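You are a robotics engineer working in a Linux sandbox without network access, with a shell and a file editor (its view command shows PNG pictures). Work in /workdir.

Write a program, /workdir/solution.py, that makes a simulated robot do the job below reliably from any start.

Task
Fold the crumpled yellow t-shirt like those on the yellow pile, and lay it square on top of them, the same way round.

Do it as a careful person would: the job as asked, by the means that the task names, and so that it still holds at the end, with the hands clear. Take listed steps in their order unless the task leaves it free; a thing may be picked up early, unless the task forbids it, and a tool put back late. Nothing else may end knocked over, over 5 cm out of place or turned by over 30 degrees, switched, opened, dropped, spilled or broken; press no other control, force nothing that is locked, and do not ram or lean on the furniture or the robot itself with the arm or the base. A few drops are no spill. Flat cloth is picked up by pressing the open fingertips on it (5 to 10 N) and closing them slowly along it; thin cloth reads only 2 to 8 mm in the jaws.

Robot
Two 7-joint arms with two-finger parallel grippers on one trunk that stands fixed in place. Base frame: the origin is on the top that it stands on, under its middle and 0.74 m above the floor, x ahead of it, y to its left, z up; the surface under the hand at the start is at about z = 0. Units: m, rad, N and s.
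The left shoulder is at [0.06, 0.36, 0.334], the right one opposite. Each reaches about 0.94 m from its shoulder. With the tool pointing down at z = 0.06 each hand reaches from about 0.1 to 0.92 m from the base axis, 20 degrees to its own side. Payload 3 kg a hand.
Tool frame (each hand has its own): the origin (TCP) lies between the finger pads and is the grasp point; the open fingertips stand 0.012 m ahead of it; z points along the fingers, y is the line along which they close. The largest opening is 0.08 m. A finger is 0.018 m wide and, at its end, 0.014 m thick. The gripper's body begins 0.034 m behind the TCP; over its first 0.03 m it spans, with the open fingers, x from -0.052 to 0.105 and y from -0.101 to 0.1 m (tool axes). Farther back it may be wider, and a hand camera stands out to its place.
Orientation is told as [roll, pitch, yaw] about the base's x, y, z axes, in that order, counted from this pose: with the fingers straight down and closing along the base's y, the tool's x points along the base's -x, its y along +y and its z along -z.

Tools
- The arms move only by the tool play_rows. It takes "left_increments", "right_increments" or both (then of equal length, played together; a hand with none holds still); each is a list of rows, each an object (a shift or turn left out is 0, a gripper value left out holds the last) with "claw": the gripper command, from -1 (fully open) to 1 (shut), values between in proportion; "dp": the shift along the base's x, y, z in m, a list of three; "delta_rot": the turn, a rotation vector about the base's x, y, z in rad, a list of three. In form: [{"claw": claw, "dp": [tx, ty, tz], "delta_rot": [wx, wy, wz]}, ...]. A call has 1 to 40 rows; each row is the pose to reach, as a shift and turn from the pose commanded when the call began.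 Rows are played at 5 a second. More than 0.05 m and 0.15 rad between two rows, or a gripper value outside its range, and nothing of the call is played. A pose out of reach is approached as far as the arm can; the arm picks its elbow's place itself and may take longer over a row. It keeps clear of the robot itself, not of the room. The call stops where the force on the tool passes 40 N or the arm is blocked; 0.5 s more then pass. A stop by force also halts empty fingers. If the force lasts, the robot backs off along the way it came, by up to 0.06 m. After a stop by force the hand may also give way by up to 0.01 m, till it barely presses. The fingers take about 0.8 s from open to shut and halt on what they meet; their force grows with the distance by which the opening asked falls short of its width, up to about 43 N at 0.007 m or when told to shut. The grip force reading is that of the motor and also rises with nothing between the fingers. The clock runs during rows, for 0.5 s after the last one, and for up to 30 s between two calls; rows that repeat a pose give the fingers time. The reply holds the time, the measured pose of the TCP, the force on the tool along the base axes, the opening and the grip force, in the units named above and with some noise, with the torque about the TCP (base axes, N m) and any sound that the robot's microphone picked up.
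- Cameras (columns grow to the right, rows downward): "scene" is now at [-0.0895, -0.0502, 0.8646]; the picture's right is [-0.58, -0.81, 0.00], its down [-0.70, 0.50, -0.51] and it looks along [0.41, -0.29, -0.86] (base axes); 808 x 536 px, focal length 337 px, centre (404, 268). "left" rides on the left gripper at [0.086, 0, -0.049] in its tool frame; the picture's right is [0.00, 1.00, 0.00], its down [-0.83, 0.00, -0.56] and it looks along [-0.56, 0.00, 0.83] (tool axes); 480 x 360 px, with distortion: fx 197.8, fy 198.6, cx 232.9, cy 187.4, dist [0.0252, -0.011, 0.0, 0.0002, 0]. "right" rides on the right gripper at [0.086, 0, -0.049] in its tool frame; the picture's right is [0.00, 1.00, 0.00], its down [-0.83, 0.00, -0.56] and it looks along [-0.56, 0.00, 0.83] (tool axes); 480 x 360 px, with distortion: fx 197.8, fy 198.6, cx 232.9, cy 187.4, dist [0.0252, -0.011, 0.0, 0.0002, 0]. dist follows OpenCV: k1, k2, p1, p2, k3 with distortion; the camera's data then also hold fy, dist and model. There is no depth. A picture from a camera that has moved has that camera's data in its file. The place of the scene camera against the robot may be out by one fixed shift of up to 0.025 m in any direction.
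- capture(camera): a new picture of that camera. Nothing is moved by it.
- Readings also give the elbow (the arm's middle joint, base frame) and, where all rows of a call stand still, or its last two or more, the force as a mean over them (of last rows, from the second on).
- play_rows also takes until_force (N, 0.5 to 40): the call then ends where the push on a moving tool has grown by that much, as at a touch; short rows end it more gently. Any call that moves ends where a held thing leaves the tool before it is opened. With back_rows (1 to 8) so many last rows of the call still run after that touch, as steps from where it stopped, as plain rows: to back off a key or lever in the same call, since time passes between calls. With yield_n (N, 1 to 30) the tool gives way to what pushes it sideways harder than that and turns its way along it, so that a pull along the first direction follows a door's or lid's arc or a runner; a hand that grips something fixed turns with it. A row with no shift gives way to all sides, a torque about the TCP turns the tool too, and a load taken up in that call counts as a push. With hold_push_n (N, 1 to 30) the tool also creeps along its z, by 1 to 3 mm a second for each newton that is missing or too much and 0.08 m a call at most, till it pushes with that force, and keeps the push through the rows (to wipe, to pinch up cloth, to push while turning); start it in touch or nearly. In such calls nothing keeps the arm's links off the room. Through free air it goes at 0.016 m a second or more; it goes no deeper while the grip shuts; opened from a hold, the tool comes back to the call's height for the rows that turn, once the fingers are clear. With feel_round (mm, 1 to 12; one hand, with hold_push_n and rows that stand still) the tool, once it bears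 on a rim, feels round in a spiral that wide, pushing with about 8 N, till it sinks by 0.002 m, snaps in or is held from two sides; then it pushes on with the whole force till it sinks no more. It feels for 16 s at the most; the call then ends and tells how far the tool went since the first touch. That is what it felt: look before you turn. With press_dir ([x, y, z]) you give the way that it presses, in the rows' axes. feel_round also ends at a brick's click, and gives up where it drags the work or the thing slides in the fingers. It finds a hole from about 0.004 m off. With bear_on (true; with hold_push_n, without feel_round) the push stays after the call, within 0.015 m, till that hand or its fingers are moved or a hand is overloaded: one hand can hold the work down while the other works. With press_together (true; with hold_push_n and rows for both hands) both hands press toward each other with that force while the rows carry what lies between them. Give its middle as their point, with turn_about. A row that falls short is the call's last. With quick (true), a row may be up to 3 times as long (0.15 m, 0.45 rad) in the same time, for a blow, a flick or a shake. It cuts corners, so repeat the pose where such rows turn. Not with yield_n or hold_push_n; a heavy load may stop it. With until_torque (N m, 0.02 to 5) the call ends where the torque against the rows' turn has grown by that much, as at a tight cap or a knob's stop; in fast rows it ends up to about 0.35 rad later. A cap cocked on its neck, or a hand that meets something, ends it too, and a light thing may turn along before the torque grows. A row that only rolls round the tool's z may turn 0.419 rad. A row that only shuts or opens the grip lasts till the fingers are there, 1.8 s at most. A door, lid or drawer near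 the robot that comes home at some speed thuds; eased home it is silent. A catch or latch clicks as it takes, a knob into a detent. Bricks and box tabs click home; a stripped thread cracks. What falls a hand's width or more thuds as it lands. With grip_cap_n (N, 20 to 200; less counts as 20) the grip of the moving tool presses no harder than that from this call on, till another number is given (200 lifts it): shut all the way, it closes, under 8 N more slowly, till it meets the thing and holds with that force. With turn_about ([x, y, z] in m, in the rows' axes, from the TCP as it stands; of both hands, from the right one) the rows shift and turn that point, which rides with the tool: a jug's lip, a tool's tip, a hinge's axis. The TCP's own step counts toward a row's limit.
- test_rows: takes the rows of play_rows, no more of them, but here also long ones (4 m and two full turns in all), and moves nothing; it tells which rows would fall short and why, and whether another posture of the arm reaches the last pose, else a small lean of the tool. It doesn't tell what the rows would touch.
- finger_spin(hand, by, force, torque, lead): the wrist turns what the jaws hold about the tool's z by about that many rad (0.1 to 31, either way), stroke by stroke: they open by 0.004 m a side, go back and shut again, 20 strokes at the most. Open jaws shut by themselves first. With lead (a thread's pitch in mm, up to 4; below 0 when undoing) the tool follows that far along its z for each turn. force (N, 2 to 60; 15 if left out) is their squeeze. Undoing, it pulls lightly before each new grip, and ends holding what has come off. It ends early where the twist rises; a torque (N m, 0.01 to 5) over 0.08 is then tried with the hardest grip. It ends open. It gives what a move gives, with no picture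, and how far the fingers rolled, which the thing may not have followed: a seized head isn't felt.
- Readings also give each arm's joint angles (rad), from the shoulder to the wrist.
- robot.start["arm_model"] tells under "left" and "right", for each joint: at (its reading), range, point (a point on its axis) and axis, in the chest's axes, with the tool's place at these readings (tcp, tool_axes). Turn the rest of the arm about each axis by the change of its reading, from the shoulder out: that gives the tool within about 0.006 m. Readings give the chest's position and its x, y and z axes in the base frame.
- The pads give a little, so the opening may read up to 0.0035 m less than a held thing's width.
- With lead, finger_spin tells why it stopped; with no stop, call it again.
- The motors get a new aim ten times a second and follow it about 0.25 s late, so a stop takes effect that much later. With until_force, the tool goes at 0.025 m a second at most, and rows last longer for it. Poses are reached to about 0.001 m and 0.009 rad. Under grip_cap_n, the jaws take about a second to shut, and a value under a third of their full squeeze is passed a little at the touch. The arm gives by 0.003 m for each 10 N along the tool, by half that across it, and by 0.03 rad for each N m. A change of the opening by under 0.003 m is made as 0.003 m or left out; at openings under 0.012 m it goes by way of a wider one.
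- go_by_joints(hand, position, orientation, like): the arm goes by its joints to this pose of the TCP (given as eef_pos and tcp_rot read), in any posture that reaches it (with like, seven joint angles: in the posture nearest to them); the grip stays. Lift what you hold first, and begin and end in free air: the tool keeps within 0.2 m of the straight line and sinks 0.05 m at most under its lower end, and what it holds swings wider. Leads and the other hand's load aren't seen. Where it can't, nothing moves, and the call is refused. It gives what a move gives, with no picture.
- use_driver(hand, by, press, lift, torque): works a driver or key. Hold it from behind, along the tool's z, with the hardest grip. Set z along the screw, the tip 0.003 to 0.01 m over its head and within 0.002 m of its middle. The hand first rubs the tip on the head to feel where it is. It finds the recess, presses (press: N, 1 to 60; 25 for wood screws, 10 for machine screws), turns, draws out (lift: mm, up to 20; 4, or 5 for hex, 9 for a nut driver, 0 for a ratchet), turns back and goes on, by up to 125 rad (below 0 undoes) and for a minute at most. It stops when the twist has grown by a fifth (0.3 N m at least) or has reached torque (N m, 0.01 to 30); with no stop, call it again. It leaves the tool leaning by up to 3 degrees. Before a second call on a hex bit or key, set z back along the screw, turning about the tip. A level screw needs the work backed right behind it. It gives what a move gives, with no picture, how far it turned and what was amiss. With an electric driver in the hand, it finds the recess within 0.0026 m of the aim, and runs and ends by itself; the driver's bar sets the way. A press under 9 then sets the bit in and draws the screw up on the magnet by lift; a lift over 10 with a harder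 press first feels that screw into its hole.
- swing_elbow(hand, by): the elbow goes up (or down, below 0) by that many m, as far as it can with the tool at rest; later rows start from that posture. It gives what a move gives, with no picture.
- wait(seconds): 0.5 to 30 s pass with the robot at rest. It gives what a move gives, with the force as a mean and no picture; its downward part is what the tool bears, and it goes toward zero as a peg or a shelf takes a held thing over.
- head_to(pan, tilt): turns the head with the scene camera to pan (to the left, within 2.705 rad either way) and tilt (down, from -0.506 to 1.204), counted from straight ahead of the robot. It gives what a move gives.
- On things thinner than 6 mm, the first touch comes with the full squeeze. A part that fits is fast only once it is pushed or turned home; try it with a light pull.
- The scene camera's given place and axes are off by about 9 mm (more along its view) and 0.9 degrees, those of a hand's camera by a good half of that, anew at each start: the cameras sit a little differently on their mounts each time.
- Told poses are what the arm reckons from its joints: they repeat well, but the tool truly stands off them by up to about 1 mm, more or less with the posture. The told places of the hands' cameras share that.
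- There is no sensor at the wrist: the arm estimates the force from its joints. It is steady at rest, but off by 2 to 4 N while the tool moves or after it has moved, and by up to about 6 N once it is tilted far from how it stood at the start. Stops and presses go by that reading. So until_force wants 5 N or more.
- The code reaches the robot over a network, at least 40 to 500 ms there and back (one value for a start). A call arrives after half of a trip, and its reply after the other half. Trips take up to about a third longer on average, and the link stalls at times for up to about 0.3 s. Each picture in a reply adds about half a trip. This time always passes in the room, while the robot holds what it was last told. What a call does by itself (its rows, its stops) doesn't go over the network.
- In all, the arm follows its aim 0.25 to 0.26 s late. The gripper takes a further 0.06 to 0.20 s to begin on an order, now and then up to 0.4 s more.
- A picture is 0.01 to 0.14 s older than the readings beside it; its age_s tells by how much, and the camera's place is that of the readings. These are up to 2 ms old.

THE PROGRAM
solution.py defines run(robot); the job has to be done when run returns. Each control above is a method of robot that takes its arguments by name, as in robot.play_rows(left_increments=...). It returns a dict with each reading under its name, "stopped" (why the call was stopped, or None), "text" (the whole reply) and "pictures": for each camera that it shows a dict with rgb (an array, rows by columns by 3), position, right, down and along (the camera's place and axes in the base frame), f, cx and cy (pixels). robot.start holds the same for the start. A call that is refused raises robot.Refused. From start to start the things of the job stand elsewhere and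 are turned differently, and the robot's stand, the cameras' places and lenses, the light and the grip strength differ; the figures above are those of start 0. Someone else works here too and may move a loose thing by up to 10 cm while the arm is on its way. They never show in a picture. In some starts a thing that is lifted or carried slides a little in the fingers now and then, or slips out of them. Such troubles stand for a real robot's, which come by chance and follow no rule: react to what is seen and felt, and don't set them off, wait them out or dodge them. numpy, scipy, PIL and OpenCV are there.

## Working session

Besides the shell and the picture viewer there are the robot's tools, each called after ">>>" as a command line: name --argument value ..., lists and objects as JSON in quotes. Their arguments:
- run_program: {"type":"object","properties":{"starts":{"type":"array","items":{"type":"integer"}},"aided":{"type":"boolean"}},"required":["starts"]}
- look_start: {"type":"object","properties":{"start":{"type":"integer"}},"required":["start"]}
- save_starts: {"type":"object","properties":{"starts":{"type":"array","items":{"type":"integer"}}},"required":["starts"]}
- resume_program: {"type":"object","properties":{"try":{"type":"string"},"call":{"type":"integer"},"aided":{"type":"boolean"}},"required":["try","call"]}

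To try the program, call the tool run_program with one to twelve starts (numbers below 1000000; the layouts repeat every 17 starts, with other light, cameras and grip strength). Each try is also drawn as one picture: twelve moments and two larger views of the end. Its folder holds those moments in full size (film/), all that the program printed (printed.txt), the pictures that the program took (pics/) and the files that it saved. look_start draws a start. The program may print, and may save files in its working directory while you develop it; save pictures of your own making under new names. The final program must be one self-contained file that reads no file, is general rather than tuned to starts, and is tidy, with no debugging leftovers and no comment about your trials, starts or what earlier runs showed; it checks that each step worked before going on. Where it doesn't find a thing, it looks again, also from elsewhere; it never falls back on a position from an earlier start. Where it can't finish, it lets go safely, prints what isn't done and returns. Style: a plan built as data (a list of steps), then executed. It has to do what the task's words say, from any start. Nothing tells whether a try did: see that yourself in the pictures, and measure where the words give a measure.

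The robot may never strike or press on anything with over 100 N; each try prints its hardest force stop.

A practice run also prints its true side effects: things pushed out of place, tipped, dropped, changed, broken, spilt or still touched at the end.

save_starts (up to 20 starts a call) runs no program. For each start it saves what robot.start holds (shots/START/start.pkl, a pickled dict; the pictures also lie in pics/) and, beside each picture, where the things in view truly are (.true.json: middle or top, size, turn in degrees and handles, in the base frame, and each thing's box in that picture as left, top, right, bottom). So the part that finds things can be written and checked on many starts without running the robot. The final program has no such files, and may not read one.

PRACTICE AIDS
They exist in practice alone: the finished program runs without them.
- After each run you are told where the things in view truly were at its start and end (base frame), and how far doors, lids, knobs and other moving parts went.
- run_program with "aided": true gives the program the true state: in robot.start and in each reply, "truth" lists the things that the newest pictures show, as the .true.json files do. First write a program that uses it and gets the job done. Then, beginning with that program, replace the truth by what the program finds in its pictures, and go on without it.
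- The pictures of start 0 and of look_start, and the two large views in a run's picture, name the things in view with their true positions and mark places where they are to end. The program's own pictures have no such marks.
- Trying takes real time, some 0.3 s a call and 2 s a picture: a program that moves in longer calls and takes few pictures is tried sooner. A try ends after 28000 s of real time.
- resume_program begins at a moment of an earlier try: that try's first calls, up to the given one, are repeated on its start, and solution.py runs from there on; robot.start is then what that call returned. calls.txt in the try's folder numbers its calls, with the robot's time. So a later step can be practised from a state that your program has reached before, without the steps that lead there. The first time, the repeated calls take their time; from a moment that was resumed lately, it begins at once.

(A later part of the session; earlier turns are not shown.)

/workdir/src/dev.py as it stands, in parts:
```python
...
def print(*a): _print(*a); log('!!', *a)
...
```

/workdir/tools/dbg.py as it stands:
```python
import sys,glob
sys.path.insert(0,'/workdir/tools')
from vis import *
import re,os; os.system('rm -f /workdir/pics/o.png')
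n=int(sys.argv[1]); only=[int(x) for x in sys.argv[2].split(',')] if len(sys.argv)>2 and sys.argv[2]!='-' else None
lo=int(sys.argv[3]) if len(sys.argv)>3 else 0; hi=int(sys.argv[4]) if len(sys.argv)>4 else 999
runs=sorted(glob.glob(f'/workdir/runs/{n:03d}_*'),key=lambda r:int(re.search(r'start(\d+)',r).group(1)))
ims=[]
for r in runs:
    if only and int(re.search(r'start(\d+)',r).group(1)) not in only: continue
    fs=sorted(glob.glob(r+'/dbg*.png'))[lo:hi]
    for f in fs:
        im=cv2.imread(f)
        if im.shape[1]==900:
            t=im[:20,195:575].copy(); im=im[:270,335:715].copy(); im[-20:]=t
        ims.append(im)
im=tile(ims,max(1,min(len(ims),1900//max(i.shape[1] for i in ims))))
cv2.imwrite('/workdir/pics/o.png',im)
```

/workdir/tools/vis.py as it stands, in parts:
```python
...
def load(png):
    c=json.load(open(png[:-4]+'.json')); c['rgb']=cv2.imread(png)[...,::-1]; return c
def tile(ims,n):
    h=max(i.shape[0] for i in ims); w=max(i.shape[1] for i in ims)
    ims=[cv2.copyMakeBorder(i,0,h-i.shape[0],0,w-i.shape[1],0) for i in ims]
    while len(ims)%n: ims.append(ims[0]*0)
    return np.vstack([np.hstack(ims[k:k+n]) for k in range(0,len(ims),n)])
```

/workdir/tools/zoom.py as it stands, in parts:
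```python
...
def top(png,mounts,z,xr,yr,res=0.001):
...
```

```bash
cd /workdir && grep -n "capture\|^==" runs/044_start36/log.txt | sed -n 1,80p | cut -c1-60 | tr '\n' ';'; ls runs/044_start36/pics | head -70 | tr '\n' ' '
```

```text
1:== survey after call 0 clock 0;12:#3 capture left real 4 clock None ;13:#4 capture right real 5 clock None ;19:#6 capture scene real 8 clock None ;20:#7 capture left real 8 clock None ;21:#8 capture right real 9 clock None ;23:== find_pile after call 5 clock 6.3;27:#10 capture left real 14 clock None ;32:#12 capture left real 16 clock None ;33:== take_off_pile after call 11 clock 12.8;34:== make_room after call 11 clock 12.8;43:== open_out after call 14 clock 17.1;44:#15 capture scene real 21 clock None ;45:#16 capture left real 22 clock None ;46:#17 capture right real 22 clock None ;66:== open_out after call 21 clock 25.8;67:#22 capture scene real 31 clock None ;68:#23 capture left real 32 clock None ;69:#24 capture right real 33 clock None ;75:#26 capture scene real 36 clock None ;92:#31 capture scene real 117 clock None ;93:#32 capture left real 119 clock None ;120:#39 capture scene real 242 clock None ;127:#41 capture scene real 246 clock None ;144:#46 capture scene real 336 clock None ;145:#47 capture left real 338 clock None ;177:#55 capture scene real 430 clock None ;179:== lay_flat after call 54 clock 113.9;185:#57 capture scene real 434 clock None ;221:#64 capture scene real 538 clock None ;223:== fold_first_side after call 63 clock 138.4;230:#66 capture scene real 541 clock None ;267:#73 capture scene real 639 clock None ;275:#75 capture scene real 643 clock None ;318:#83 capture scene real 767 clock None ;321:== fold_second_side after call 82 clock 194.1;334:#87 capture scene real 790 clock None ;371:== check_strip after call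 94 clock 224.3;372:#95 capture scene real 890 clock None ;375:== shift_strip after call 94 clock 224.3;376:== fold_hem after call 94 clock 224.3;383:#97 capture scene real 895 clock None ;402:#101 capture left real 961 clock None ;421:== check_bundle after call 104 clock 252.6;422:#105 capture scene real 1018 clock None ;425:== slide_to_edge after call 104 clock 252.6;430:#107 capture scene real 1027 clock None ;445:#111 capture scene real 1092 clock None ;448:== fetch_pile after call 110 clock 265.3;453:#113 capture left real 1096 clock None ;467:#117 capture left real 1113 clock None ;473:== lay_on_pile after call 118 clock 284.1;474:#119 capture scene real 1116 clock None ;513:== smooth_collar after call 125 clock 306.7;530:== check_pile after call 129 clock 316.0;535:#131 capture left real 1288 clock None ;568:== smooth_collar after call 136 clock 326.3;585:== check_pile after call 140 clock 335.6;590:#142 capture left real 1324 clock None ;611:== take_off_pile after call 145 clock 343.0;668:== make_room after call 157 clock 372.0;673:#159 capture left real 1469 clock None ;679:== open_out after call 160 clock 378.0;680:#161 capture scene real 1472 clock None ;681:#162 capture left real 1473 clock None ;682:#163 capture right real 1474 clock None ;689:#165 capture scene real 1477 clock None ;710:#170 capture scene real 1531 clock None ;711:#171 capture left real 1533 clock None ;744:#178 capture scene real 1652 clock None ;752:#180 capture scene real 1657 clock None ;773:#185 capture scene real 1725 clock None ;774:#186 capture left real 1728 clock None ;813:#194 capture scene real 1839 clock None ;821:#196 capture scene real 1846 clock None ;842:#201 capture scene real 1901 clock None ;843:#202 capture left real 1903 clock None ;882:#210 capture scene real 1997 clock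 None ;884:== lay_flat after call 209 clock 505.8;891:#212 capture scene real 2001 clock None ;000_left.json 000_left.png 000_right.json 000_right.png 000_scene.json 000_scene.png 003_left.json 003_left.png 004_right.json 004_right.png 007_scene.json 007_scene.png 008_left.json 008_left.png 009_right.json 009_right.png 011_left.json 011_left.png 014_left.json 014_left.png 017_scene.json 017_scene.png 018_left.json 018_left.png 019_right.json 019_right.png 025_scene.json 025_scene.png 026_left.json 026_left.png 027_right.json 027_right.png 029_scene.json 029_scene.png 036_scene.json 036_scene.png 037_left.json 037_left.png 046_scene.json 046_scene.png 048_scene.json 048_scene.png 055_scene.json 055_scene.png 056_left.json 056_left.png 066_scene.json 066_scene.png 068_scene.json 068_scene.png 077_scene.json 077_scene.png 079_scene.json 079_scene.png 088_scene.json 088_scene.png 090_scene.json 090_scene.png 100_scene.json 100_scene.png 104_scene.json 104_scene.png 113_scene.json 113_scene.png 115_scene.json 115_scene.png 120_left.json 120_left.png 124_scene.json 124_scene.png 
```

```bash
cd /workdir && ls runs/044_start36/pics/*.png | sed -n 35,50p | tr '\n' ' '; cat > /tmp/a.py <<'E'
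import sys; sys.path.insert(0,'/workdir/tools')
from zoom import *
P='/workdir/runs/044_start36/pics/'
m=pickle.load(open('/workdir/runs/044_start36/mounts.pkl','rb'))
fs=sorted(glob.glob(P+'*.png'))
ims=[top(P+'014_left.png',m,0.035,(0.14,0.47),(0.44,0.77),0.0007), top(P+'124_scene.png',m,0.012,(0.14,0.47),(-0.3,0.03),0.0007)]
sc=[f for f in fs if 'scene' in f and int(f.split('/')[-1][:3])>124][:3]; print(sc)
ims+=[top(sc[1],m,0.012,(0.27,0.60),(-0.165,0.165),0.0007)]
lf=[f for f in fs if 'left' in f and int(f.split('/')[-1][:3])>124][:3]; print(lf)
ims+=[top(lf[2],m,0.05,(0.14,0.47),(0.34,0.67),0.0007)]
cv2.imwrite('/workdir/pics/o.png',tile(ims,4))
E
python /tmp/a.py
```

```text
runs/044_start36/pics/124_scene.png runs/044_start36/pics/126_scene.png runs/044_start36/pics/130_scene.png runs/044_start36/pics/132_left.png runs/044_start36/pics/137_left.png runs/044_start36/pics/139_scene.png runs/044_start36/pics/153_left.png runs/044_start36/pics/165_left.png runs/044_start36/pics/184_left.png runs/044_start36/pics/186_scene.png runs/044_start36/pics/187_left.png runs/044_start36/pics/188_right.png runs/044_start36/pics/190_scene.png runs/044_start36/pics/195_scene.png runs/044_start36/pics/196_left.png runs/044_start36/pics/204_scene.png ['/workdir/runs/044_start36/pics/126_scene.png', '/workdir/runs/044_start36/pics/130_scene.png', '/workdir/runs/044_start36/pics/139_scene.png']
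['/workdir/runs/044_start36/pics/132_left.png', '/workdir/runs/044_start36/pics/137_left.png', '/workdir/runs/044_start36/pics/153_left.png']
```

View /workdir/pics/o.png

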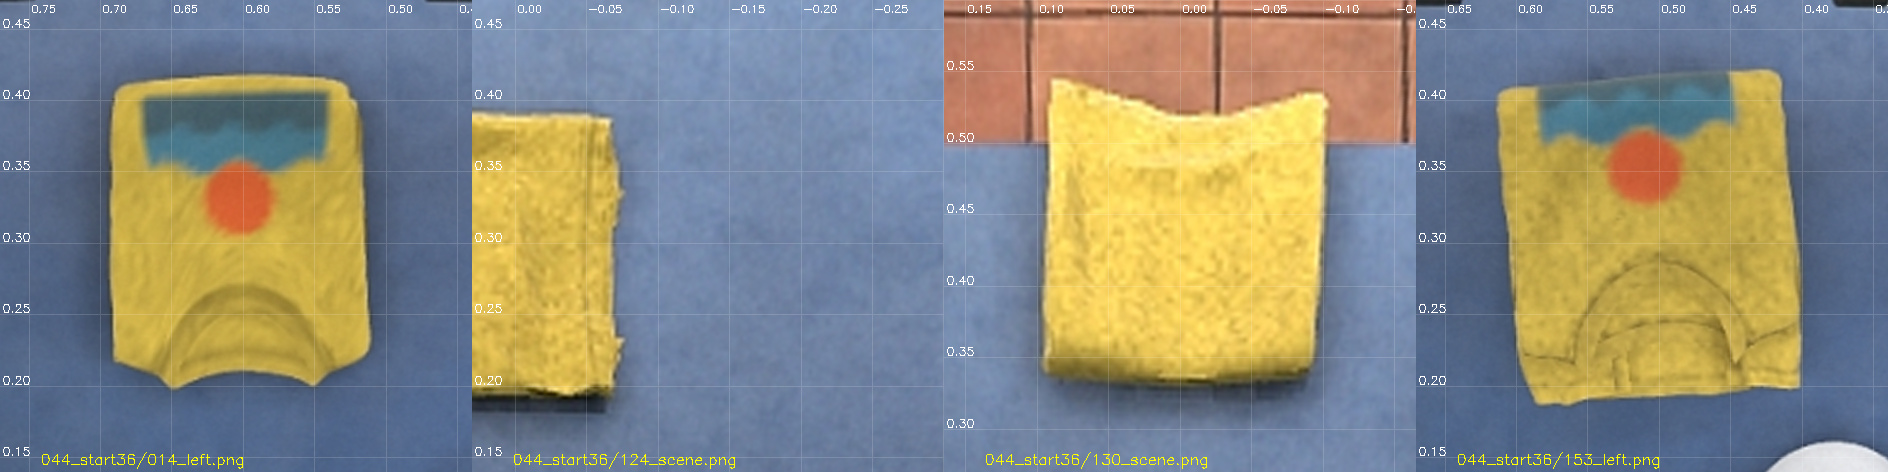

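```bash
cd /workdir && sed -n 43,66p runs/044_start36/log.txt | cut -c1-260; echo; grep -n "^!!" runs/044_start*/log.txt; echo; grep -n -B12 "Couldn't open the shirt out" runs/044_start34/log.txt runs/044_start35/log.txt | cut -c1-260
```

```text
== open_out after call 14 clock 17.1
#15 capture scene real 21 clock None 
#16 capture left real 22 clock None 
#17 capture right real 22 clock None 
#18 play_rows  real 25 clock 21.0 
      l [0.4198, 0.4505, 0.2596] [0.002, 0.003, -1.569] F[0.7, 0.0, -0.7] w0.0801 g0.1
        ql [-0.105, -0.452, -0.145, 2.728, -0.087, 0.86, -1.749]
      r [0.2121, 0.2346, 0.1134] [0.0, 0.002, 1.236] F[0.3, -0.4, 0.5] w0.0501 g0.0
        qr [0.819, 0.574, 0.52, 1.96, -0.424, 0.719, 0.361]
!! Couldn't open the shirt out: a hand fell short
#19 play_rows  real 26 clock 22.3 
      l [0.4197, 0.4505, 0.2596] [0.002, 0.003, -1.569] F[0.7, -0.1, -1.0] w0.0501 g0.0
        ql [-0.105, -0.452, -0.145, 2.728, -0.087, 0.86, -1.749]
      r [0.212, 0.2348, 0.1134] [0.0, 0.002, 1.236] F[0.3, -0.5, 0.5] w0.0501 g0.0
        qr [0.82, 0.574, 0.52, 1.958, -0.424, 0.719, 0.361]
#20 play_rows  real 28 clock 23.9 
      r [0.2114, 0.2354, 0.1599] [0.0, 0.002, 1.236] F[3.7, -1.2, 0.5] w0.0501 g0.0
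        qr [0.787, 0.489, 0.567, 1.958, -0.361, 0.798, 0.323]
#21 play_rows  real 30 clock 25.8 
      l [0.3995, 0.299, 0.2604] [0.002, 0.003, -1.571] F[0.8, 0.9, -0.7] w0.0501 g0.0
        ql [0.07, -0.545, 0.115, 2.8, 0.072, 0.885, -1.447]
      r [0.3991, -0.2993, 0.2594] [0.001, -0.011, 1.572] F[1.6, 1.0, 1.3] w0.0501 g0.1
        qr [0.206, -0.541, -0.035, 2.803, -0.009, 0.88, -1.393]
== open_out after call 21 clock 25.8

runs/044_start34/log.txt:207:!! Couldn't fold in the first side: the shirt doesn't lie open at a fold line
runs/044_start34/log.txt:303:!! Couldn't open the shirt out: a hand fell short
runs/044_start34/log.txt:485:!! Couldn't fold in the first side: the shirt doesn't lie open at a fold line
runs/044_start34/log.txt:678:!! Couldn't fold in the first side: the shirt doesn't lie open at a fold line
runs/044_start34/log.txt:866:!! Couldn't fold in the first side: the shirt doesn't lie open at a fold line
runs/044_start34/log.txt:1059:!! Couldn't fold in the first side: the shirt doesn't lie open at a fold line
runs/044_start34/log.txt:1104:!! undone ['fold in the first side', 'fold in the second side', 'check the side folds', 'give the hands room along the strip', 'fold the hem up to the shoulders', 'check the folded shirt', "slide it to the table's edge", 'bring the pile within reach of both hands', 'lay the shirt on the pile', 'smooth the collar', 'check the pile']
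runs/044_start35/log.txt:88:!! Couldn't open the shirt out: stopped in row 2 (right hand): the force on the tool passed its limit at 40 N (the readings are from after the stop); the commanded pose is now the measured one
runs/044_start35/log.txt:603:!! undone []
runs/044_start36/log.txt:52:!! Couldn't open the shirt out: a hand fell short
runs/044_start36/log.txt:537:!! Couldn't check the pile: the shirt doesn't lie square on the pile
runs/044_start36/log.txt:592:!! Couldn't check the pile: the shirt doesn't lie square on the pile
runs/044_start36/log.txt:1215:!! undone []
runs/044_start38/log.txt:311:!! Couldn't fold in the first side: the first fold doesn't come out straight
runs/044_start38/log.txt:668:!! Couldn't check the pile: a part of the shirt sticks out
runs/044_start38/log.txt:713:!! Couldn't check the pile: a part of the shirt sticks out
runs/044_start38/log.txt:794:!! Couldn't open the shirt out: the shirt has been moved
runs/044_start38/log.txt:853:!! Couldn't open the shirt out: stopped in row 27 (right hand): the held thing left the tool; the commanded pose is now the measured one
runs/044_start38/log.txt:1178:!! Couldn't fold the hem up to the shoulders: stopped in row 9 (left hand): the arm was blocked (arm near the other arm); the commanded pose is now the measured one
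runs/044_start38/log.txt:1209:!! undone ['fold the hem up to the shoulders', 'check the folded shirt', "slide it to the table's edge", 'bring the pile within reach of both hands', 'lay the shirt on the pile', 'smooth the collar', 'check the pile']
runs/044_start42/log.txt:213:!! Couldn't open the shirt out: the shoulders don't come free
runs/044_start42/log.txt:392:!! Couldn't open the shirt out: the shoulders don't come free
runs/044_start42/log.txt:511:!! Couldn't fold in the first side: the shirt doesn't lie open at a fold line
runs/044_start42/log.txt:673:!! Couldn't fold in the first side: the shirt doesn't lie open at a fold line
runs/044_start42/log.txt:861:!! Couldn't open the shirt out: the shoulders don't come free
runs/044_start42/log.txt:893:!! Couldn't open the shirt out: the fingers missed the cloth
runs/044_start42/log.txt:914:!! undone ['open the shirt out', 'lay it flat', 'fold in the first side', 'fold in the second side', 'check the side folds', 'give the hands room along the strip', 'fold the hem up to the shoulders', 'check the folded shirt', "slide it to the table's edge", 'bring the pile within reach of both hands', 'lay the shirt on the pile', 'smooth the collar', 'check the pile']
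runs/044_start49/log.txt:480:!! undone []

runs/044_start34/log.txt-291-        ql [0.183, -0.543, -0.012, 2.8, -0.003, 0.887, -1.393]
runs/044_start34/log.txt-292-      r [0.3997, -0.3007, 0.2596] [-0.002, -0.002, 1.574] F[-0.4, 1.1, -0.2] w0.04 g0.1
runs/044_start34/log.txt-293-        qr [0.185, -0.541, -0.014, 2.803, -0.007, 0.878, -1.395]
runs/044_start34/log.txt-294-      ['stops so far: 1, the hardest at 40 N']
runs/044_start34/log.txt-295-#80 capture scene real 787 clock None 
runs/044_start34/log.txt-296-  > e0.0176
runs/044_start34/log.txt-297-#81 play_rows  real 791 clock 213.2 
runs/044_start34/log.txt-298-      l [0.4192, 0.4512, 0.2602] [-0.003, -0.002, -1.569] F[0.4, 0.7, -2.2] w0.0396 g0.1
runs/044_start34/log.txt-299-        ql [0.009, -0.461, -0.265, 2.723, -0.15, 0.874, -1.702]
runs/044_start34/log.txt-300-      r [0.1551, 0.1833, 0.112] [-0.002, 0.007, 0.592] F[-0.1, -0.9, 1.3] w0.0499 g0.1
runs/044_start34/log.txt-301-        qr [0.787, 0.443, 0.592, 2.197, -0.419, 0.616, 1.093]
runs/044_start34/log.txt-302-      ['stops so far: 1, the hardest at 40 N']
runs/044_start34/log.txt:303:!! Couldn't open the shirt out: a hand fell short
--
runs/044_start35/log.txt-76-        qr [0.276, -0.508, 0.103, 2.45, 0.058, 1.201, -1.223]
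runs/044_start35/log.txt-77-#28 play_rows  real 209 clock 51.8 
runs/044_start35/log.txt-78-      l [0.2038, 0.2077, 0.0221] [-0.398, 0.291, -1.63] F[-0.3, -0.3, -1.2] w0.0022 g5.4
runs/044_start35/log.txt-79-        ql [0.977, 0.192, -0.148, 2.936, 0.216, 0.511, -0.963]
runs/044_start35/log.txt-80-      r [0.2037, -0.2081, 0.0224] [0.403, 0.291, 1.637] F[1.6, -0.1, 2.2] w0.0034 g31.7
runs/044_start35/log.txt-81-        qr [0.695, 0.188, 0.086, 2.937, 0.087, 0.506, -0.88]
runs/044_start35/log.txt-82-#29 play_rows  real 216 clock 53.1 stopped in row 2 (right hand): the force on the tool passed its limit at 40 N (the readings are from after the stop); the commanded pose is now the measured one
runs/044_start35/log.txt-83-      l [0.2064, 0.2052, 0.0291] [-0.366, 0.285, -1.62] F[-0.3, -1.1, 0.4] w0.0403 g0.0
runs/044_start35/log.txt-84-        ql [0.99, 0.154, -0.162, 2.951, 0.187, 0.503, -0.927]
runs/044_start35/log.txt-85-      r [0.2061, -0.2065, 0.0274] [0.384, 0.291, 1.621] F[-0.2, -0.4, 1.6] w0.0403 g0.1
runs/044_start35/log.txt-86-        qr [0.698, 0.164, 0.084, 2.944, 0.082, 0.511, -0.86]
runs/044_start35/log.txt-87-      ['stops so far: 1, the hardest at 40 N', 'stopped in row 2 (right hand): the force on the tool passed its limit at 40 N (the readings are from after the stop); the commanded pose is now the measured one']
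runs/044_start35/log.txt:88:!! Couldn't open the shirt out: stopped in row 2 (right hand): the force on the tool passed its limit at 40 N (the readings are from after the stop); the commanded pose is now the measured one
```

```bash
cd /workdir && python tools/dbg.py 44 34,35,36,38,42,49 1 6
```

```text
(no output)
```

View /workdir/pics/o.png

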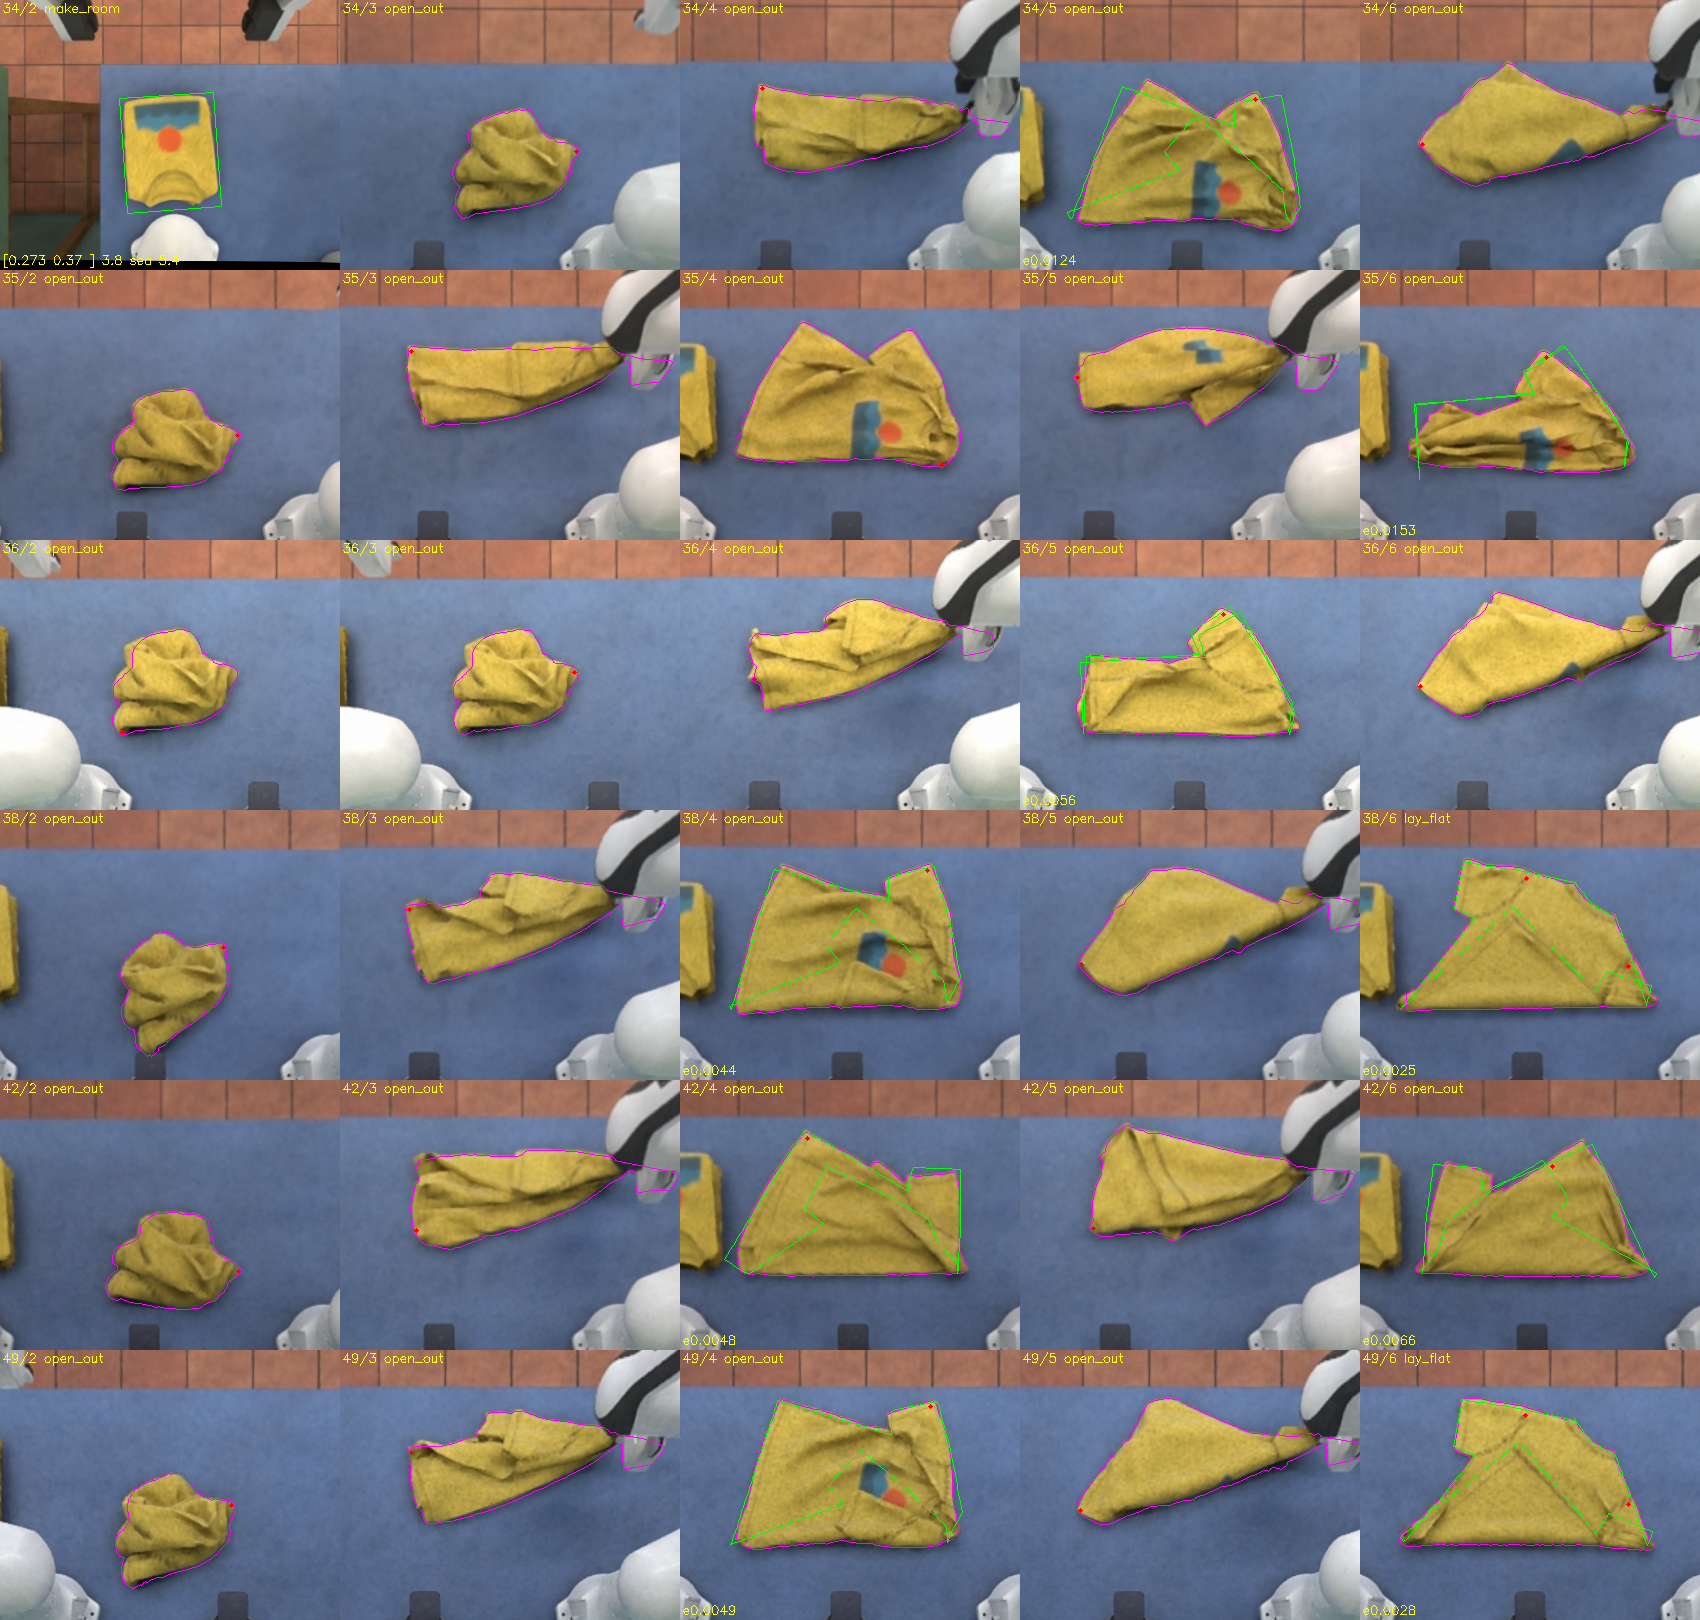

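```bash
cd /workdir && cat tools/widths.py; python tools/widths.py $(cd runs; ls -d 044_* 043_* 042_* 041_* 2>/dev/null); cat tools/hem2.py
```

```text
import sys,re
for r in sys.argv[1:]:
    L=open(f'/workdir/runs/{r}/log.txt').read().split('\n'); print(r); low={}
    for i,l in enumerate(L):
        m=re.match(r'      ([lr]) \[(.*?), (.*?), (.*?)\] .* F\[(.*)\] w(\S+) g(\S+)',l)
        if m:
            h,x,y,z,F,w,g=m.groups()
            if float(z)<0.03 and 0.025<float(w)<0.055: low[h]=(z,F.split(', ')[2])
            if abs(float(z)-0.38)<0.003: print('    ',h,'y',y,'w',w,'z,F at pinch',low.get(h),end='' if h=='l' else '\n')
        elif l.startswith(('  >','==','!!')): print(l[:100])
041_start25
042_start25
043_start25
!! Couldn't jump: jump
== lay_flat after call 0 clock 0
  > e0.0081
== fold_first_side after call 7 clock 300.8
     l y 0.1915 w 0.004 z,F at pinch ('0.0157', '3.8')     r y -0.1923 w 0.0032 z,F at pinch ('0.0146', '3.4')
  > e0.0052
     l y 0.1915 w 0.0034 z,F at pinch ('0.0149', '8.8')     r y -0.1909 w 0.0036 z,F at pinch ('0.0144', '10.7')
  > e0.0050
  > [0.104 0.088] bow 0.002 oh 0.016
== fold_second_side after call 27 clock 351.6
044_start34
== survey after call 0 clock 0
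  > agreeing 291
== find_pile after call 5 clock 7.8
  > [0.253 0.203] 0.1 sea -1.7
== take_off_pile after call 11 clock 15.4
== make_room after call 11 clock 15.4
  > [0.273 0.37 ] 3.8 sea 5.4
== open_out after call 18 clock 37.1
     l y 0.2023 w 0.0024 z,F at pinch ('0.0164', '9.8')     r y -0.2022 w 0.0031 z,F at pinch ('0.0183', '11.6')
  > e0.0124
     l y 0.2372 w 0.0031 z,F at pinch ('0.0151', '10.1')     r y -0.2368 w 0.0033 z,F at pinch ('0.015', '3.1')
  > e0.0027
== lay_flat after call 50 clock 136.0
  > e0.0088
== fold_first_side after call 59 clock 163.3
!! Couldn't fold in the first side: the shirt doesn't lie open at a fold line
== open_out after call 64 clock 170.2
     l y 0.2107 w 0.0026 z,F at pinch ('0.0146', '6.4')     r y -0.2095 w 0.0031 z,F at pinch ('0.0148', '3.3')
  > e0.0176
!! Couldn't open the shirt out: a hand fell short
== open_out after call 84 clock 218.1
     l y 0.2286 w 0.0031 z,F at pinch ('0.0147', '7.0')     r y -0.229 w 0.002 z,F at pinch ('0.0175', '2.8')
  > e0.0043
     l y 0.2268 w 0.0031 z,F at pinch ('0.0146', '7.2')     r y -0.2269 w 0.0024 z,F at pinch ('0.015', '3.6')
  > e0.0046
== lay_flat after call 114 clock 296.9
  > e0.0056
== fold_first_side after call 123 clock 327.7
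!! Couldn't fold in the first side: the shirt doesn't lie open at a fold line
== make_room after call 127 clock 332.2
  > [0.273 0.37 ] 4.2 sea 5.1
== open_out after call 130 clock 338.0
     l y 0.1966 w 0.0026 z,F at pinch ('0.0152', '7.0')     r y -0.1961 w 0.0033 z,F at pinch ('0.0149', '3.4')
  > e0.0066
     l y 0.2355 w 0.0024 z,F at pinch ('0.0156', '11.8')     r y -0.2346 w 0.0024 z,F at pinch ('0.0147', '3.7')
  > e0.0038
== lay_flat after call 159 clock 429.3
  > e0.0073
== fold_first_side after call 167 clock 455.4
!! Couldn't fold in the first side: the shirt doesn't lie open at a fold line
== open_out after call 171 clock 459.9
     l y 0.2018 w 0.0024 z,F at pinch ('0.0163', '6.5')     r y -0.2014 w 0.0031 z,F at pinch ('0.015', '3.6')
  > e0.0074
     l y 0.2315 w 0.0024 z,F at pinch ('0.0161', '10.8')     r y -0.2309 w 0.0026 z,F at pinch ('0.0149', '4.0')
  > e0.0052
== lay_flat after call 200 clock 535.7
  > e0.0054
== fold_first_side after call 209 clock 568.9
!! Couldn't fold in the first side: the shirt doesn't lie open at a fold line
== make_room after call 213 clock 573.3
  > [0.273 0.37 ] 4.2 sea 5.2
== open_out after call 216 clock 579.1
     l y 0.1944 w 0.0026 z,F at pinch ('0.0173', '10.9')     r y -0.1951 w 0.0031 z,F at pinch ('0.0151', '2.3')
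  > e0.0076
     l y 0.2035 w 0.0029 z,F at pinch ('0.0166', '7.6')     r y -0.2039 w 0.0026 z,F at pinch ('0.0151', '4.8')
  > e0.0078
== lay_flat after call 245 clock 662.5
  > e0.0058
== fold_first_side after call 253 clock 694.4
!! Couldn't fold in the first side: the shirt doesn't lie open at a fold line
== return_pile after call 257 clock 699.6
  > [0.273 0.37 ] 4.1 sea 5.5
  > [0.264 0.201] 1.7 sea 2.4
== clear_hands after call 262 clock 719.1
!! undone ['fold in the first side', 'fold in the second side', 'check the side folds', 'give the ha
044_start35
== survey after call 0 clock 0
  > agreeing 358
== find_pile after call 5 clock 6.0
  > [0.304 0.353] 1.4 sea 0.4
== take_off_pile after call 11 clock 11.9
== make_room after call 11 clock 11.9
== open_out after call 13 clock 14.8
     l y 0.2082 w 0.0022 z,F at pinch ('0.0163', '10.7')     r y -0.2078 w 0.0034 z,F at pinch ('0.0186', '11.3')
!! Couldn't open the shirt out: stopped in row 2 (right hand): the force on the tool passed its limi
== open_out after call 34 clock 60.5
     l y 0.2064 w 0.0028 z,F at pinch ('0.0175', '14.9')     r y -0.2062 w 0.0028 z,F at pinch ('0.0174', '5.9')
  > e0.0153
     l y 0.2374 w 0.0027 z,F at pinch ('0.0146', '5.4')     r y -0.2371 w 0.0028 z,F at pinch ('0.0144', '3.1')
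  > e0.0025
== lay_flat after call 67 clock 137.8
  > e0.0071
== fold_first_side after call 76 clock 168.5
     l y 0.1895 w 0.0034 z,F at pinch ('0.015', '5.7')     r y -0.1892 w 0.0041 z,F at pinch ('0.0144', '4.3')
  > e0.0041
     l y 0.1958 w 0.0038 z,F at pinch ('0.0153', '2.8')     r y -0.1949 w 0.0039 z,F at pinch ('0.0144', '25.3')
  > e0.0051
  > [0.102 0.09 ] bow 0.002 oh 0.016
== fold_second_side after call 95 clock 217.2
== check_strip after call 106 clock 244.8
  > 0.430x0.189 +0.010 -0.010 88.5
== shift_strip after call 106 clock 244.8
== fold_hem after call 106 clock 244.8
== check_bundle after call 116 clock 276.6
  > 0.209x0.198 +0.010 -0.010 -91.3
== slide_to_edge after call 116 clock 276.6
  > 0.209x0.194 +0.001 -0.007 -0.6
== fetch_pile after call 122 clock 288.8
  > [0.305 0.354] 1.5 sea 2.9
== lay_on_pile after call 126 clock 294.0
  > 0.209x0.194 +0.002 -0.007 -0.7
== smooth_collar after call 133 clock 318.8
== check_pile after call 137 clock 328.4
  > [0.311 0.353] 1.5 sea 5.1
== return_pile after call 138 clock 330.6
== clear_hands after call 138 clock 330.6
!! undone []
044_start36
== survey after call 0 clock 0
  > agreeing 585
== find_pile after call 5 clock 6.3
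  > [0.305 0.603] 1.1 sea 5.2
== take_off_pile after call 11 clock 12.8
== make_room after call 11 clock 12.8
== open_out after call 14 clock 17.1
!! Couldn't open the shirt out: a hand fell short
== open_out after call 21 clock 25.8
     l y 0.1978 w 0.0036 z,F at pinch ('0.0176', '14.7')     r y -0.1976 w 0.0031 z,F at pinch ('0.0168', '8.9')
  > e0.0056
     l y 0.2401 w 0.0031 z,F at pinch ('0.0147', '9.1')     r y -0.241 w 0.0036 z,F at pinch ('0.0149', '4.1')
  > e0.0032
== lay_flat after call 54 clock 113.9
  > e0.0055
== fold_first_side after call 63 clock 138.4
     l y 0.1924 w 0.0042 z,F at pinch ('0.0152', '31.3')     r y -0.1929 w 0.0031 z,F at pinch ('0.0148', '3.6')
  > e0.0051
     l y 0.1953 w 0.0042 z,F at pinch ('0.0151', '12.1')     r y -0.1952 w 0.0039 z,F at pinch ('0.0144', '9.9')
  > e0.0058
  > [0.099 0.088] bow 0.002 oh 0.016
== fold_second_side after call 82 clock 194.1
== check_strip after call 94 clock 224.3
  > 0.432x0.191 +0.009 -0.010 89.7
== shift_strip after call 94 clock 224.3
== fold_hem after call 94 clock 224.3
== check_bundle after call 104 clock 252.6
  > 0.211x0.198 +0.004 -0.008 -90.7
== slide_to_edge after call 104 clock 252.6
  > 0.211x0.192 +0.002 -0.009 -1.1
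== fetch_pile after call 110 clock 265.3
  > [0.305 0.603] 1.2 sea 2.8
  > [0.307 0.504] 3.7 sea 5.2
== lay_on_pile after call 118 clock 284.1
  > 0.211x0.192 +0.002 -0.009 -1.1
== smooth_collar after call 125 clock 306.7
== check_pile after call 129 clock 316.0
  > [0.325 0.508] 4.6 sea 7.9
!! Couldn't check the pile: the shirt doesn't lie square on the pile
== smooth_collar after call 136 clock 326.3
== check_pile after call 140 clock 335.6
  > [0.325 0.508] 4.7 sea 7.6
!! Couldn't check the pile: the shirt doesn't lie square on the pile
== take_off_pile after call 145 clock 343.0
== make_room after call 157 clock 372.0
  > [0.306 0.504] 3.7 sea 5.2
== open_out after call 160 clock 378.0
     l y 0.1715 w 0.0028 z,F at pinch ('0.0169', '12.6')     r y -0.1716 w 0.0045 z,F at pinch ('0.0193', '11.6')
  > e0.0124
     l y 0.1879 w 0.0031 z,F at pinch ('0.0169', '10.0')     r y -0.1896 w 0.0039 z,F at pinch ('0.0147', '4.7')
  > e0.0096
     l y 0.2361 w 0.0025 z,F at pinch ('0.0151', '4.2')     r y -0.2355 w 0.0028 z,F at pinch ('0.0145', '5.6')
  > e0.0032
== lay_flat after call 209 clock 505.8
  > e0.0062
== fold_first_side after call 218 clock 531.4
     l y 0.1921 w 0.0039 z,F at pinch ('0.0153', '14.9')     r y -0.1919 w 0.0036 z,F at pinch ('0.0145', '17.6')
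  > e0.0054
  > [0.082 0.096] bow 0.005 oh 0.018
== fold_second_side after call 228 clock 558.9
== check_strip after call 238 clock 586.4
  > 0.429x0.191 +0.011 -0.009 88.7
== shift_strip after call 238 clock 586.4
== fold_hem after call 238 clock 586.4
== check_bundle after call 248 clock 614.5
  > 0.210x0.202 +0.012 -0.011 -92.2
== slide_to_edge after call 248 clock 614.5
  > 0.210x0.196 +0.006 -0.010 -1.5
== fetch_pile after call 254 clock 627.1
  > [0.306 0.504] 3.7 sea 5.1
== lay_on_pile after call 258 clock 632.6
  > 0.210x0.196 +0.006 -0.009 -1.4
== smooth_collar after call 265 clock 659.6
== check_pile after call 269 clock 669.6
  > [0.324 0.499] 2.9 sea 3.6
== return_pile after call 270 clock 671.7
  > [0.324 0.499] 2.9 sea 3.5
  > [0.307 0.603] 4.2 sea 4.8
== clear_hands after call 276 clock 686.8
!! undone []
044_start38
== survey after call 0 clock 0
  > agreeing 565
== find_pile after call 5 clock 6.2
  > [0.304 0.352] 1.3 sea 0.6
== take_off_pile after call 11 clock 12.5
== make_room after call 11 clock 12.5
== open_out after call 13 clock 15.5
     l y 0.1977 w 0.0033 z,F at pinch ('0.0145', '6.6')     r y -0.1978 w 0.003 z,F at pinch ('0.0159', '5.8')
  > e0.0044
     l y 0.239 w 0.0027 z,F at pinch ('0.0145', '8.8')     r y -0.2384 w 0.003 z,F at pinch ('0.0143', '0.7')
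  > e0.0025
== lay_flat after call 45 clock 90.0
  > e0.0062
== fold_first_side after call 54 clock 115.7
     l y 0.1924 w 0.0039 z,F at pinch ('0.0147', '15.2')     r y -0.1915 w 0.0036 z,F at pinch ('0.0138', '12.6')
  > e0.0049
     l y 0.1949 w 0.0039 z,F at pinch ('0.0149', '13.8')     r y -0.195 w 0.0036 z,F at pinch ('0.0142', '2.4')
  > e0.0065
  > [0.115 0.088] bow 0.003 oh 0.022
     l y 0.1993 w 0.0033 z,F at pinch ('0.0152', '6.8')     r y -0.1987 w 0.0036 z,F at pinch ('0.0143', '3.6')
  > e0.0056
!! Couldn't fold in the first side: the first fold doesn't come out straight
== open_out after call 87 clock 194.8
     l y 0.2007 w 0.003 z,F at pinch ('0.0147', '10.3')     r y -0.2003 w 0.0033 z,F at pinch ('0.0143', '1.8')
  > e0.0070
     l y 0.2383 w 0.0024 z,F at pinch ('0.0144', '7.1')     r y -0.2381 w 0.003 z,F at pinch ('0.0143', '-0.2')
  > e0.0057
== lay_flat after call 118 clock 276.3
  > e0.0063
== fold_first_side after call 126 clock 299.6
     l y 0.1917 w 0.0033 z,F at pinch ('0.0149', '7.5')     r y -0.1918 w 0.0033 z,F at pinch ('0.0139', '9.0')
  > e0.0050
  > [0.088 0.104] bow 0.004 oh 0.014
== fold_second_side after call 135 clock 323.6
== check_strip after call 145 clock 344.8
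  > 0.427x0.188 +0.010 -0.010 89.7
== shift_strip after call 145 clock 344.8
== fold_hem after call 145 clock 344.8
== check_bundle after call 154 clock 366.9
  > 0.207x0.195 +0.010 -0.012 -92.1
== slide_to_edge after call 154 clock 366.9
  > 0.207x0.187 +0.002 -0.007 -0.9
== fetch_pile after call 160 clock 379.4
  > [0.304 0.352] 1.1 sea 2.0
== lay_on_pile after call 164 clock 384.8
  > 0.207x0.188 +0.003 -0.007 -1.0
== smooth_collar after call 171 clock 414.1
== check_pile after call 175 clock 423.7
  > [0.307 0.361] 3.3 sea 3.4
!! Couldn't check the pile: a part of the shirt sticks out
== smooth_collar after call 182 clock 433.7
== check_pile after call 186 clock 442.9
  > [0.306 0.361] 3.2 sea 3.5
!! Couldn't check the pile: a part of the shirt sticks out
== take_off_pile after call 191 clock 450.3
== make_room after call 203 clock 471.5
  > [0.304 0.352] 1.0 sea 2.1
== open_out after call 206 clock 476.6
!! Couldn't open the shirt out: the shirt has been moved
== open_out after call 214 clock 485.3
     l y 0.1838 w 0.003 z,F at pinch ('0.0147', '4.9')     r y -0.182 w 0.0018 z,F at pinch ('0.0228', '19.1')
!! Couldn't open the shirt out: stopped in row 27 (right hand): the held thing left the tool; the co
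== make_room after call 234 clock 528.4
  > [0.304 0.352] 1.0 sea 2.0
== open_out after call 237 clock 534.3
     l y 0.2105 w 0.0039 z,F at pinch ('0.0182', '19.2')     r y -0.2091 w 0.003 z,F at pinch ('0.0164', '5.2')
  > e0.0071
== lay_flat after call 254 clock 570.2
  > e0.0072
== fold_first_side after call 263 clock 601.9
     l y 0.1908 w 0.0036 z,F at pinch ('0.015', '7.5')     r y -0.1907 w 0.0027 z,F at pinch ('0.0137', '10.8')
  > e0.0041
     l y 0.194 w 0.0036 z,F at pinch ('0.0145', '10.3')     r y -0.1943 w 0.0036 z,F at pinch ('0.0142', '5.1')
  > e0.0060
  > [0.103 0.087] bow 0.004 oh 0.016
== fold_second_side after call 282 clock 643.8
== check_strip after call 293 clock 675.1
  > 0.431x0.186 +0.010 -0.010 88.3
== shift_strip after call 293 clock 675.1
== fold_hem after call 293 clock 675.1
!! Couldn't fold the hem up to the shoulders: stopped in row 9 (left hand): the arm was blocked (arm
== return_pile after call 306 clock 711.6
== clear_hands after call 306 clock 711.6
!! undone ['fold the hem up to the shoulders', 'check the folded shirt', "slide it to the table's ed
044_start42
== survey after call 0 clock 0
  > agreeing 494
== find_pile after call 5 clock 6.0
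  > [0.303 0.352] 1.6 sea 0.8
== take_off_pile after call 11 clock 12.0
== make_room after call 11 clock 12.0
== open_out after call 13 clock 14.9
     l y 0.2132 w 0.0017 z,F at pinch ('0.0147', '5.5')     r y -0.2133 w 0.0028 z,F at pinch ('0.0186', '8.0')
  > e0.0048
     l y 0.2119 w 0.0031 z,F at pinch ('0.0152', '9.4')     r y -0.2118 w 0.0028 z,F at pinch ('0.0149', '1.5')
  > e0.0066
     l y 0.1989 w 0.0031 z,F at pinch ('0.0159', '10.7')     r y -0.1983 w 0.0028 z,F at pinch ('0.0157', '6.2')
  > e0.0116
!! Couldn't open the shirt out: the shoulders don't come free
== open_out after call 67 clock 146.8
     l y 0.2144 w 0.0036 z,F at pinch ('0.0169', '12.5')     r y -0.216 w 0.0031 z,F at pinch ('0.0147', '6.0')
  > e0.0055
     l y 0.2232 w 0.0025 z,F at pinch ('0.0144', '7.8')     r y -0.2225 w 0.0028 z,F at pinch ('0.0148', '4.0')
  > e0.0042
     l y 0.2009 w 0.0028 z,F at pinch ('0.0185', '13.7')     r y -0.1998 w 0.0036 z,F at pinch ('0.0148', '4.6')
  > e0.0043
!! Couldn't open the shirt out: the shoulders don't come free
== make_room after call 117 clock 271.3
  > [0.303 0.352] 1.6 sea 3.0
== open_out after call 120 clock 276.4
     l y 0.2237 w 0.0036 z,F at pinch ('0.0154', '8.5')     r y -0.2232 w 0.0036 z,F at pinch ('0.0152', '3.2')
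  > e0.0026
== lay_flat after call 136 clock 313.4
  > e0.0070
== fold_first_side after call 144 clock 337.7
!! Couldn't fold in the first side: the shirt doesn't lie open at a fold line
== open_out after call 148 clock 341.3
     l y 0.186 w 0.0031 z,F at pinch ('0.021', '19.7')     r y -0.1862 w 0.0031 z,F at pinch ('0.0145', '6.9')
  > e0.0084
     l y 0.2307 w 0.0031 z,F at pinch ('0.0147', '4.6')     r y -0.2327 w 0.0042 z,F at pinch ('0.0145', '5.8')
  > e0.0029
== lay_flat after call 178 clock 419.5
  > e0.0057
== fold_first_side after call 187 clock 446.2
!! Couldn't fold in the first side: the shirt doesn't lie open at a fold line
== make_room after call 191 clock 449.8
  > [0.303 0.352] 1.6 sea 2.7
== open_out after call 194 clock 454.9
     l y 0.207 w 0.0036 z,F at pinch ('0.0145', '6.0')     r y -0.2072 w 0.0031 z,F at pinch ('0.0148', '4.6')
  > e0.0061
     l y 0.1537 w 0.0045 z,F at pinch ('0.0179', '11.7')     r y -0.154 w 0.0053 z,F at pinch ('0.0162', '7.1')
  > e0.0639
     l y 0.2158 w 0.0025 z,F at pinch ('0.0146', '3.6')     r y -0.2158 w 0.0064 z,F at pinch ('0.0194', '14.4')
  > e0.0215
!! Couldn't open the shirt out: the shoulders don't come free
== open_out after call 244 clock 581.9
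!! Couldn't open the shirt out: the fingers missed the cloth
== return_pile after call 254 clock 593.3
== clear_hands after call 254 clock 593.3
!! undone ['open the shirt out', 'lay it flat', 'fold in the first side', 'fold in the second side',
044_start49
== survey after call 0 clock 0
  > agreeing 562
== find_pile after call 5 clock 6.0
  > [0.306 0.551] 1.1 sea 4.0
== take_off_pile after call 11 clock 12.2
== make_room after call 11 clock 12.2
== open_out after call 13 clock 15.2
     l y 0.1973 w 0.0038 z,F at pinch ('0.0147', '5.4')     r y -0.197 w 0.0034 z,F at pinch ('0.0168', '9.7')
  > e0.0049
     l y 0.2392 w 0.0029 z,F at pinch ('0.0147', '9.1')     r y -0.2384 w 0.0035 z,F at pinch ('0.0148', '2.2')
  > e0.0028
== lay_flat after call 46 clock 98.1
  > e0.0074
== fold_first_side after call 54 clock 121.8
     l y 0.1925 w 0.0032 z,F at pinch ('0.0152', '5.3')     r y -0.1928 w 0.0035 z,F at pinch ('0.0148', '4.6')
  > e0.0048
     l y 0.1961 w 0.0042 z,F at pinch ('0.0148', '8.3')     r y -0.1966 w 0.0037 z,F at pinch ('0.0149', '3.7')
  > e0.0058
  > [0.106 0.084] bow 0.003 oh 0.022
== fold_second_side after call 73 clock 163.1
== check_strip after call 83 clock 188.9
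  > 0.430x0.183 +0.012 -0.012 87.5
== shift_strip after call 83 clock 188.9
== fold_hem after call 83 clock 188.9
== check_bundle after call 94 clock 220.6
  > 0.208x0.186 +0.012 -0.009 -93.1
== slide_to_edge after call 94 clock 220.6
  > 0.208x0.186 +0.002 -0.007 -1.6
== fetch_pile after call 100 clock 233.1
  > [0.305 0.551] 1.2 sea 2.2
  > [0.307 0.502] 3.7 sea 4.8
== lay_on_pile after call 108 clock 249.4
  > 0.208x0.186 +0.002 -0.008 -1.7
== smooth_collar after call 115 clock 276.0
== check_pile after call 119 clock 285.1
  > [0.322 0.503] 1.5 sea 4.0
== return_pile after call 120 clock 287.2
  > [0.322 0.503] 1.5 sea 3.8
  > [0.307 0.554] 4.3 sea 6.8
== clear_hands after call 126 clock 299.7
!! undone []
import sys; sys.path.insert(0,'/workdir/tools')
from hem import *
ims=[]
for r in sys.argv[1:]:
    log=open(f'/workdir/runs/{r}/log.txt').read(); mounts=pickle.load(open(f'/workdir/runs/{r}/mounts.pkl','rb')); S=pics(r,'scene')
    for m in re.finditer(r'== fold_hem after call (\d+).*?(?===)',log,re.S):
        n=int(m.group(1)); t=m.group(0)
        w=[x for x in re.findall(r'^      ([lr]) \[(.*?), (.*?), (.*?)\] .* F\[.*, (.*)\] w(\S+) g',t,re.M) if float(x[3])<0.03 and float(x[5])<0.02][:2]
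        a=top(S[min(c for c in S if c>n)],mounts,0.005,(0.16,0.42),(0.04,0.26),0.0006)
        g=cv2.cvtColor(a,cv2.COLOR_BGR2GRAY).astype(np.float32); a=np.clip(a*1.0+(g-cv2.GaussianBlur(g,(0,0),12))[...,None]*1.5,0,255).astype(np.uint8)
        for h,x,y,z,F,wd in w:
            c=(int((0.26-float(y))/.0006),int((0.42-float(x))/.0006)); cv2.circle(a,c,3,(0,0,255),-1); cv2.putText(a,wd,(c[0]+8,c[1]),0,.5,(0,0,255))
        ims.append(a)
cv2.imwrite('/workdir/pics/o.png',tile(ims,5))
```

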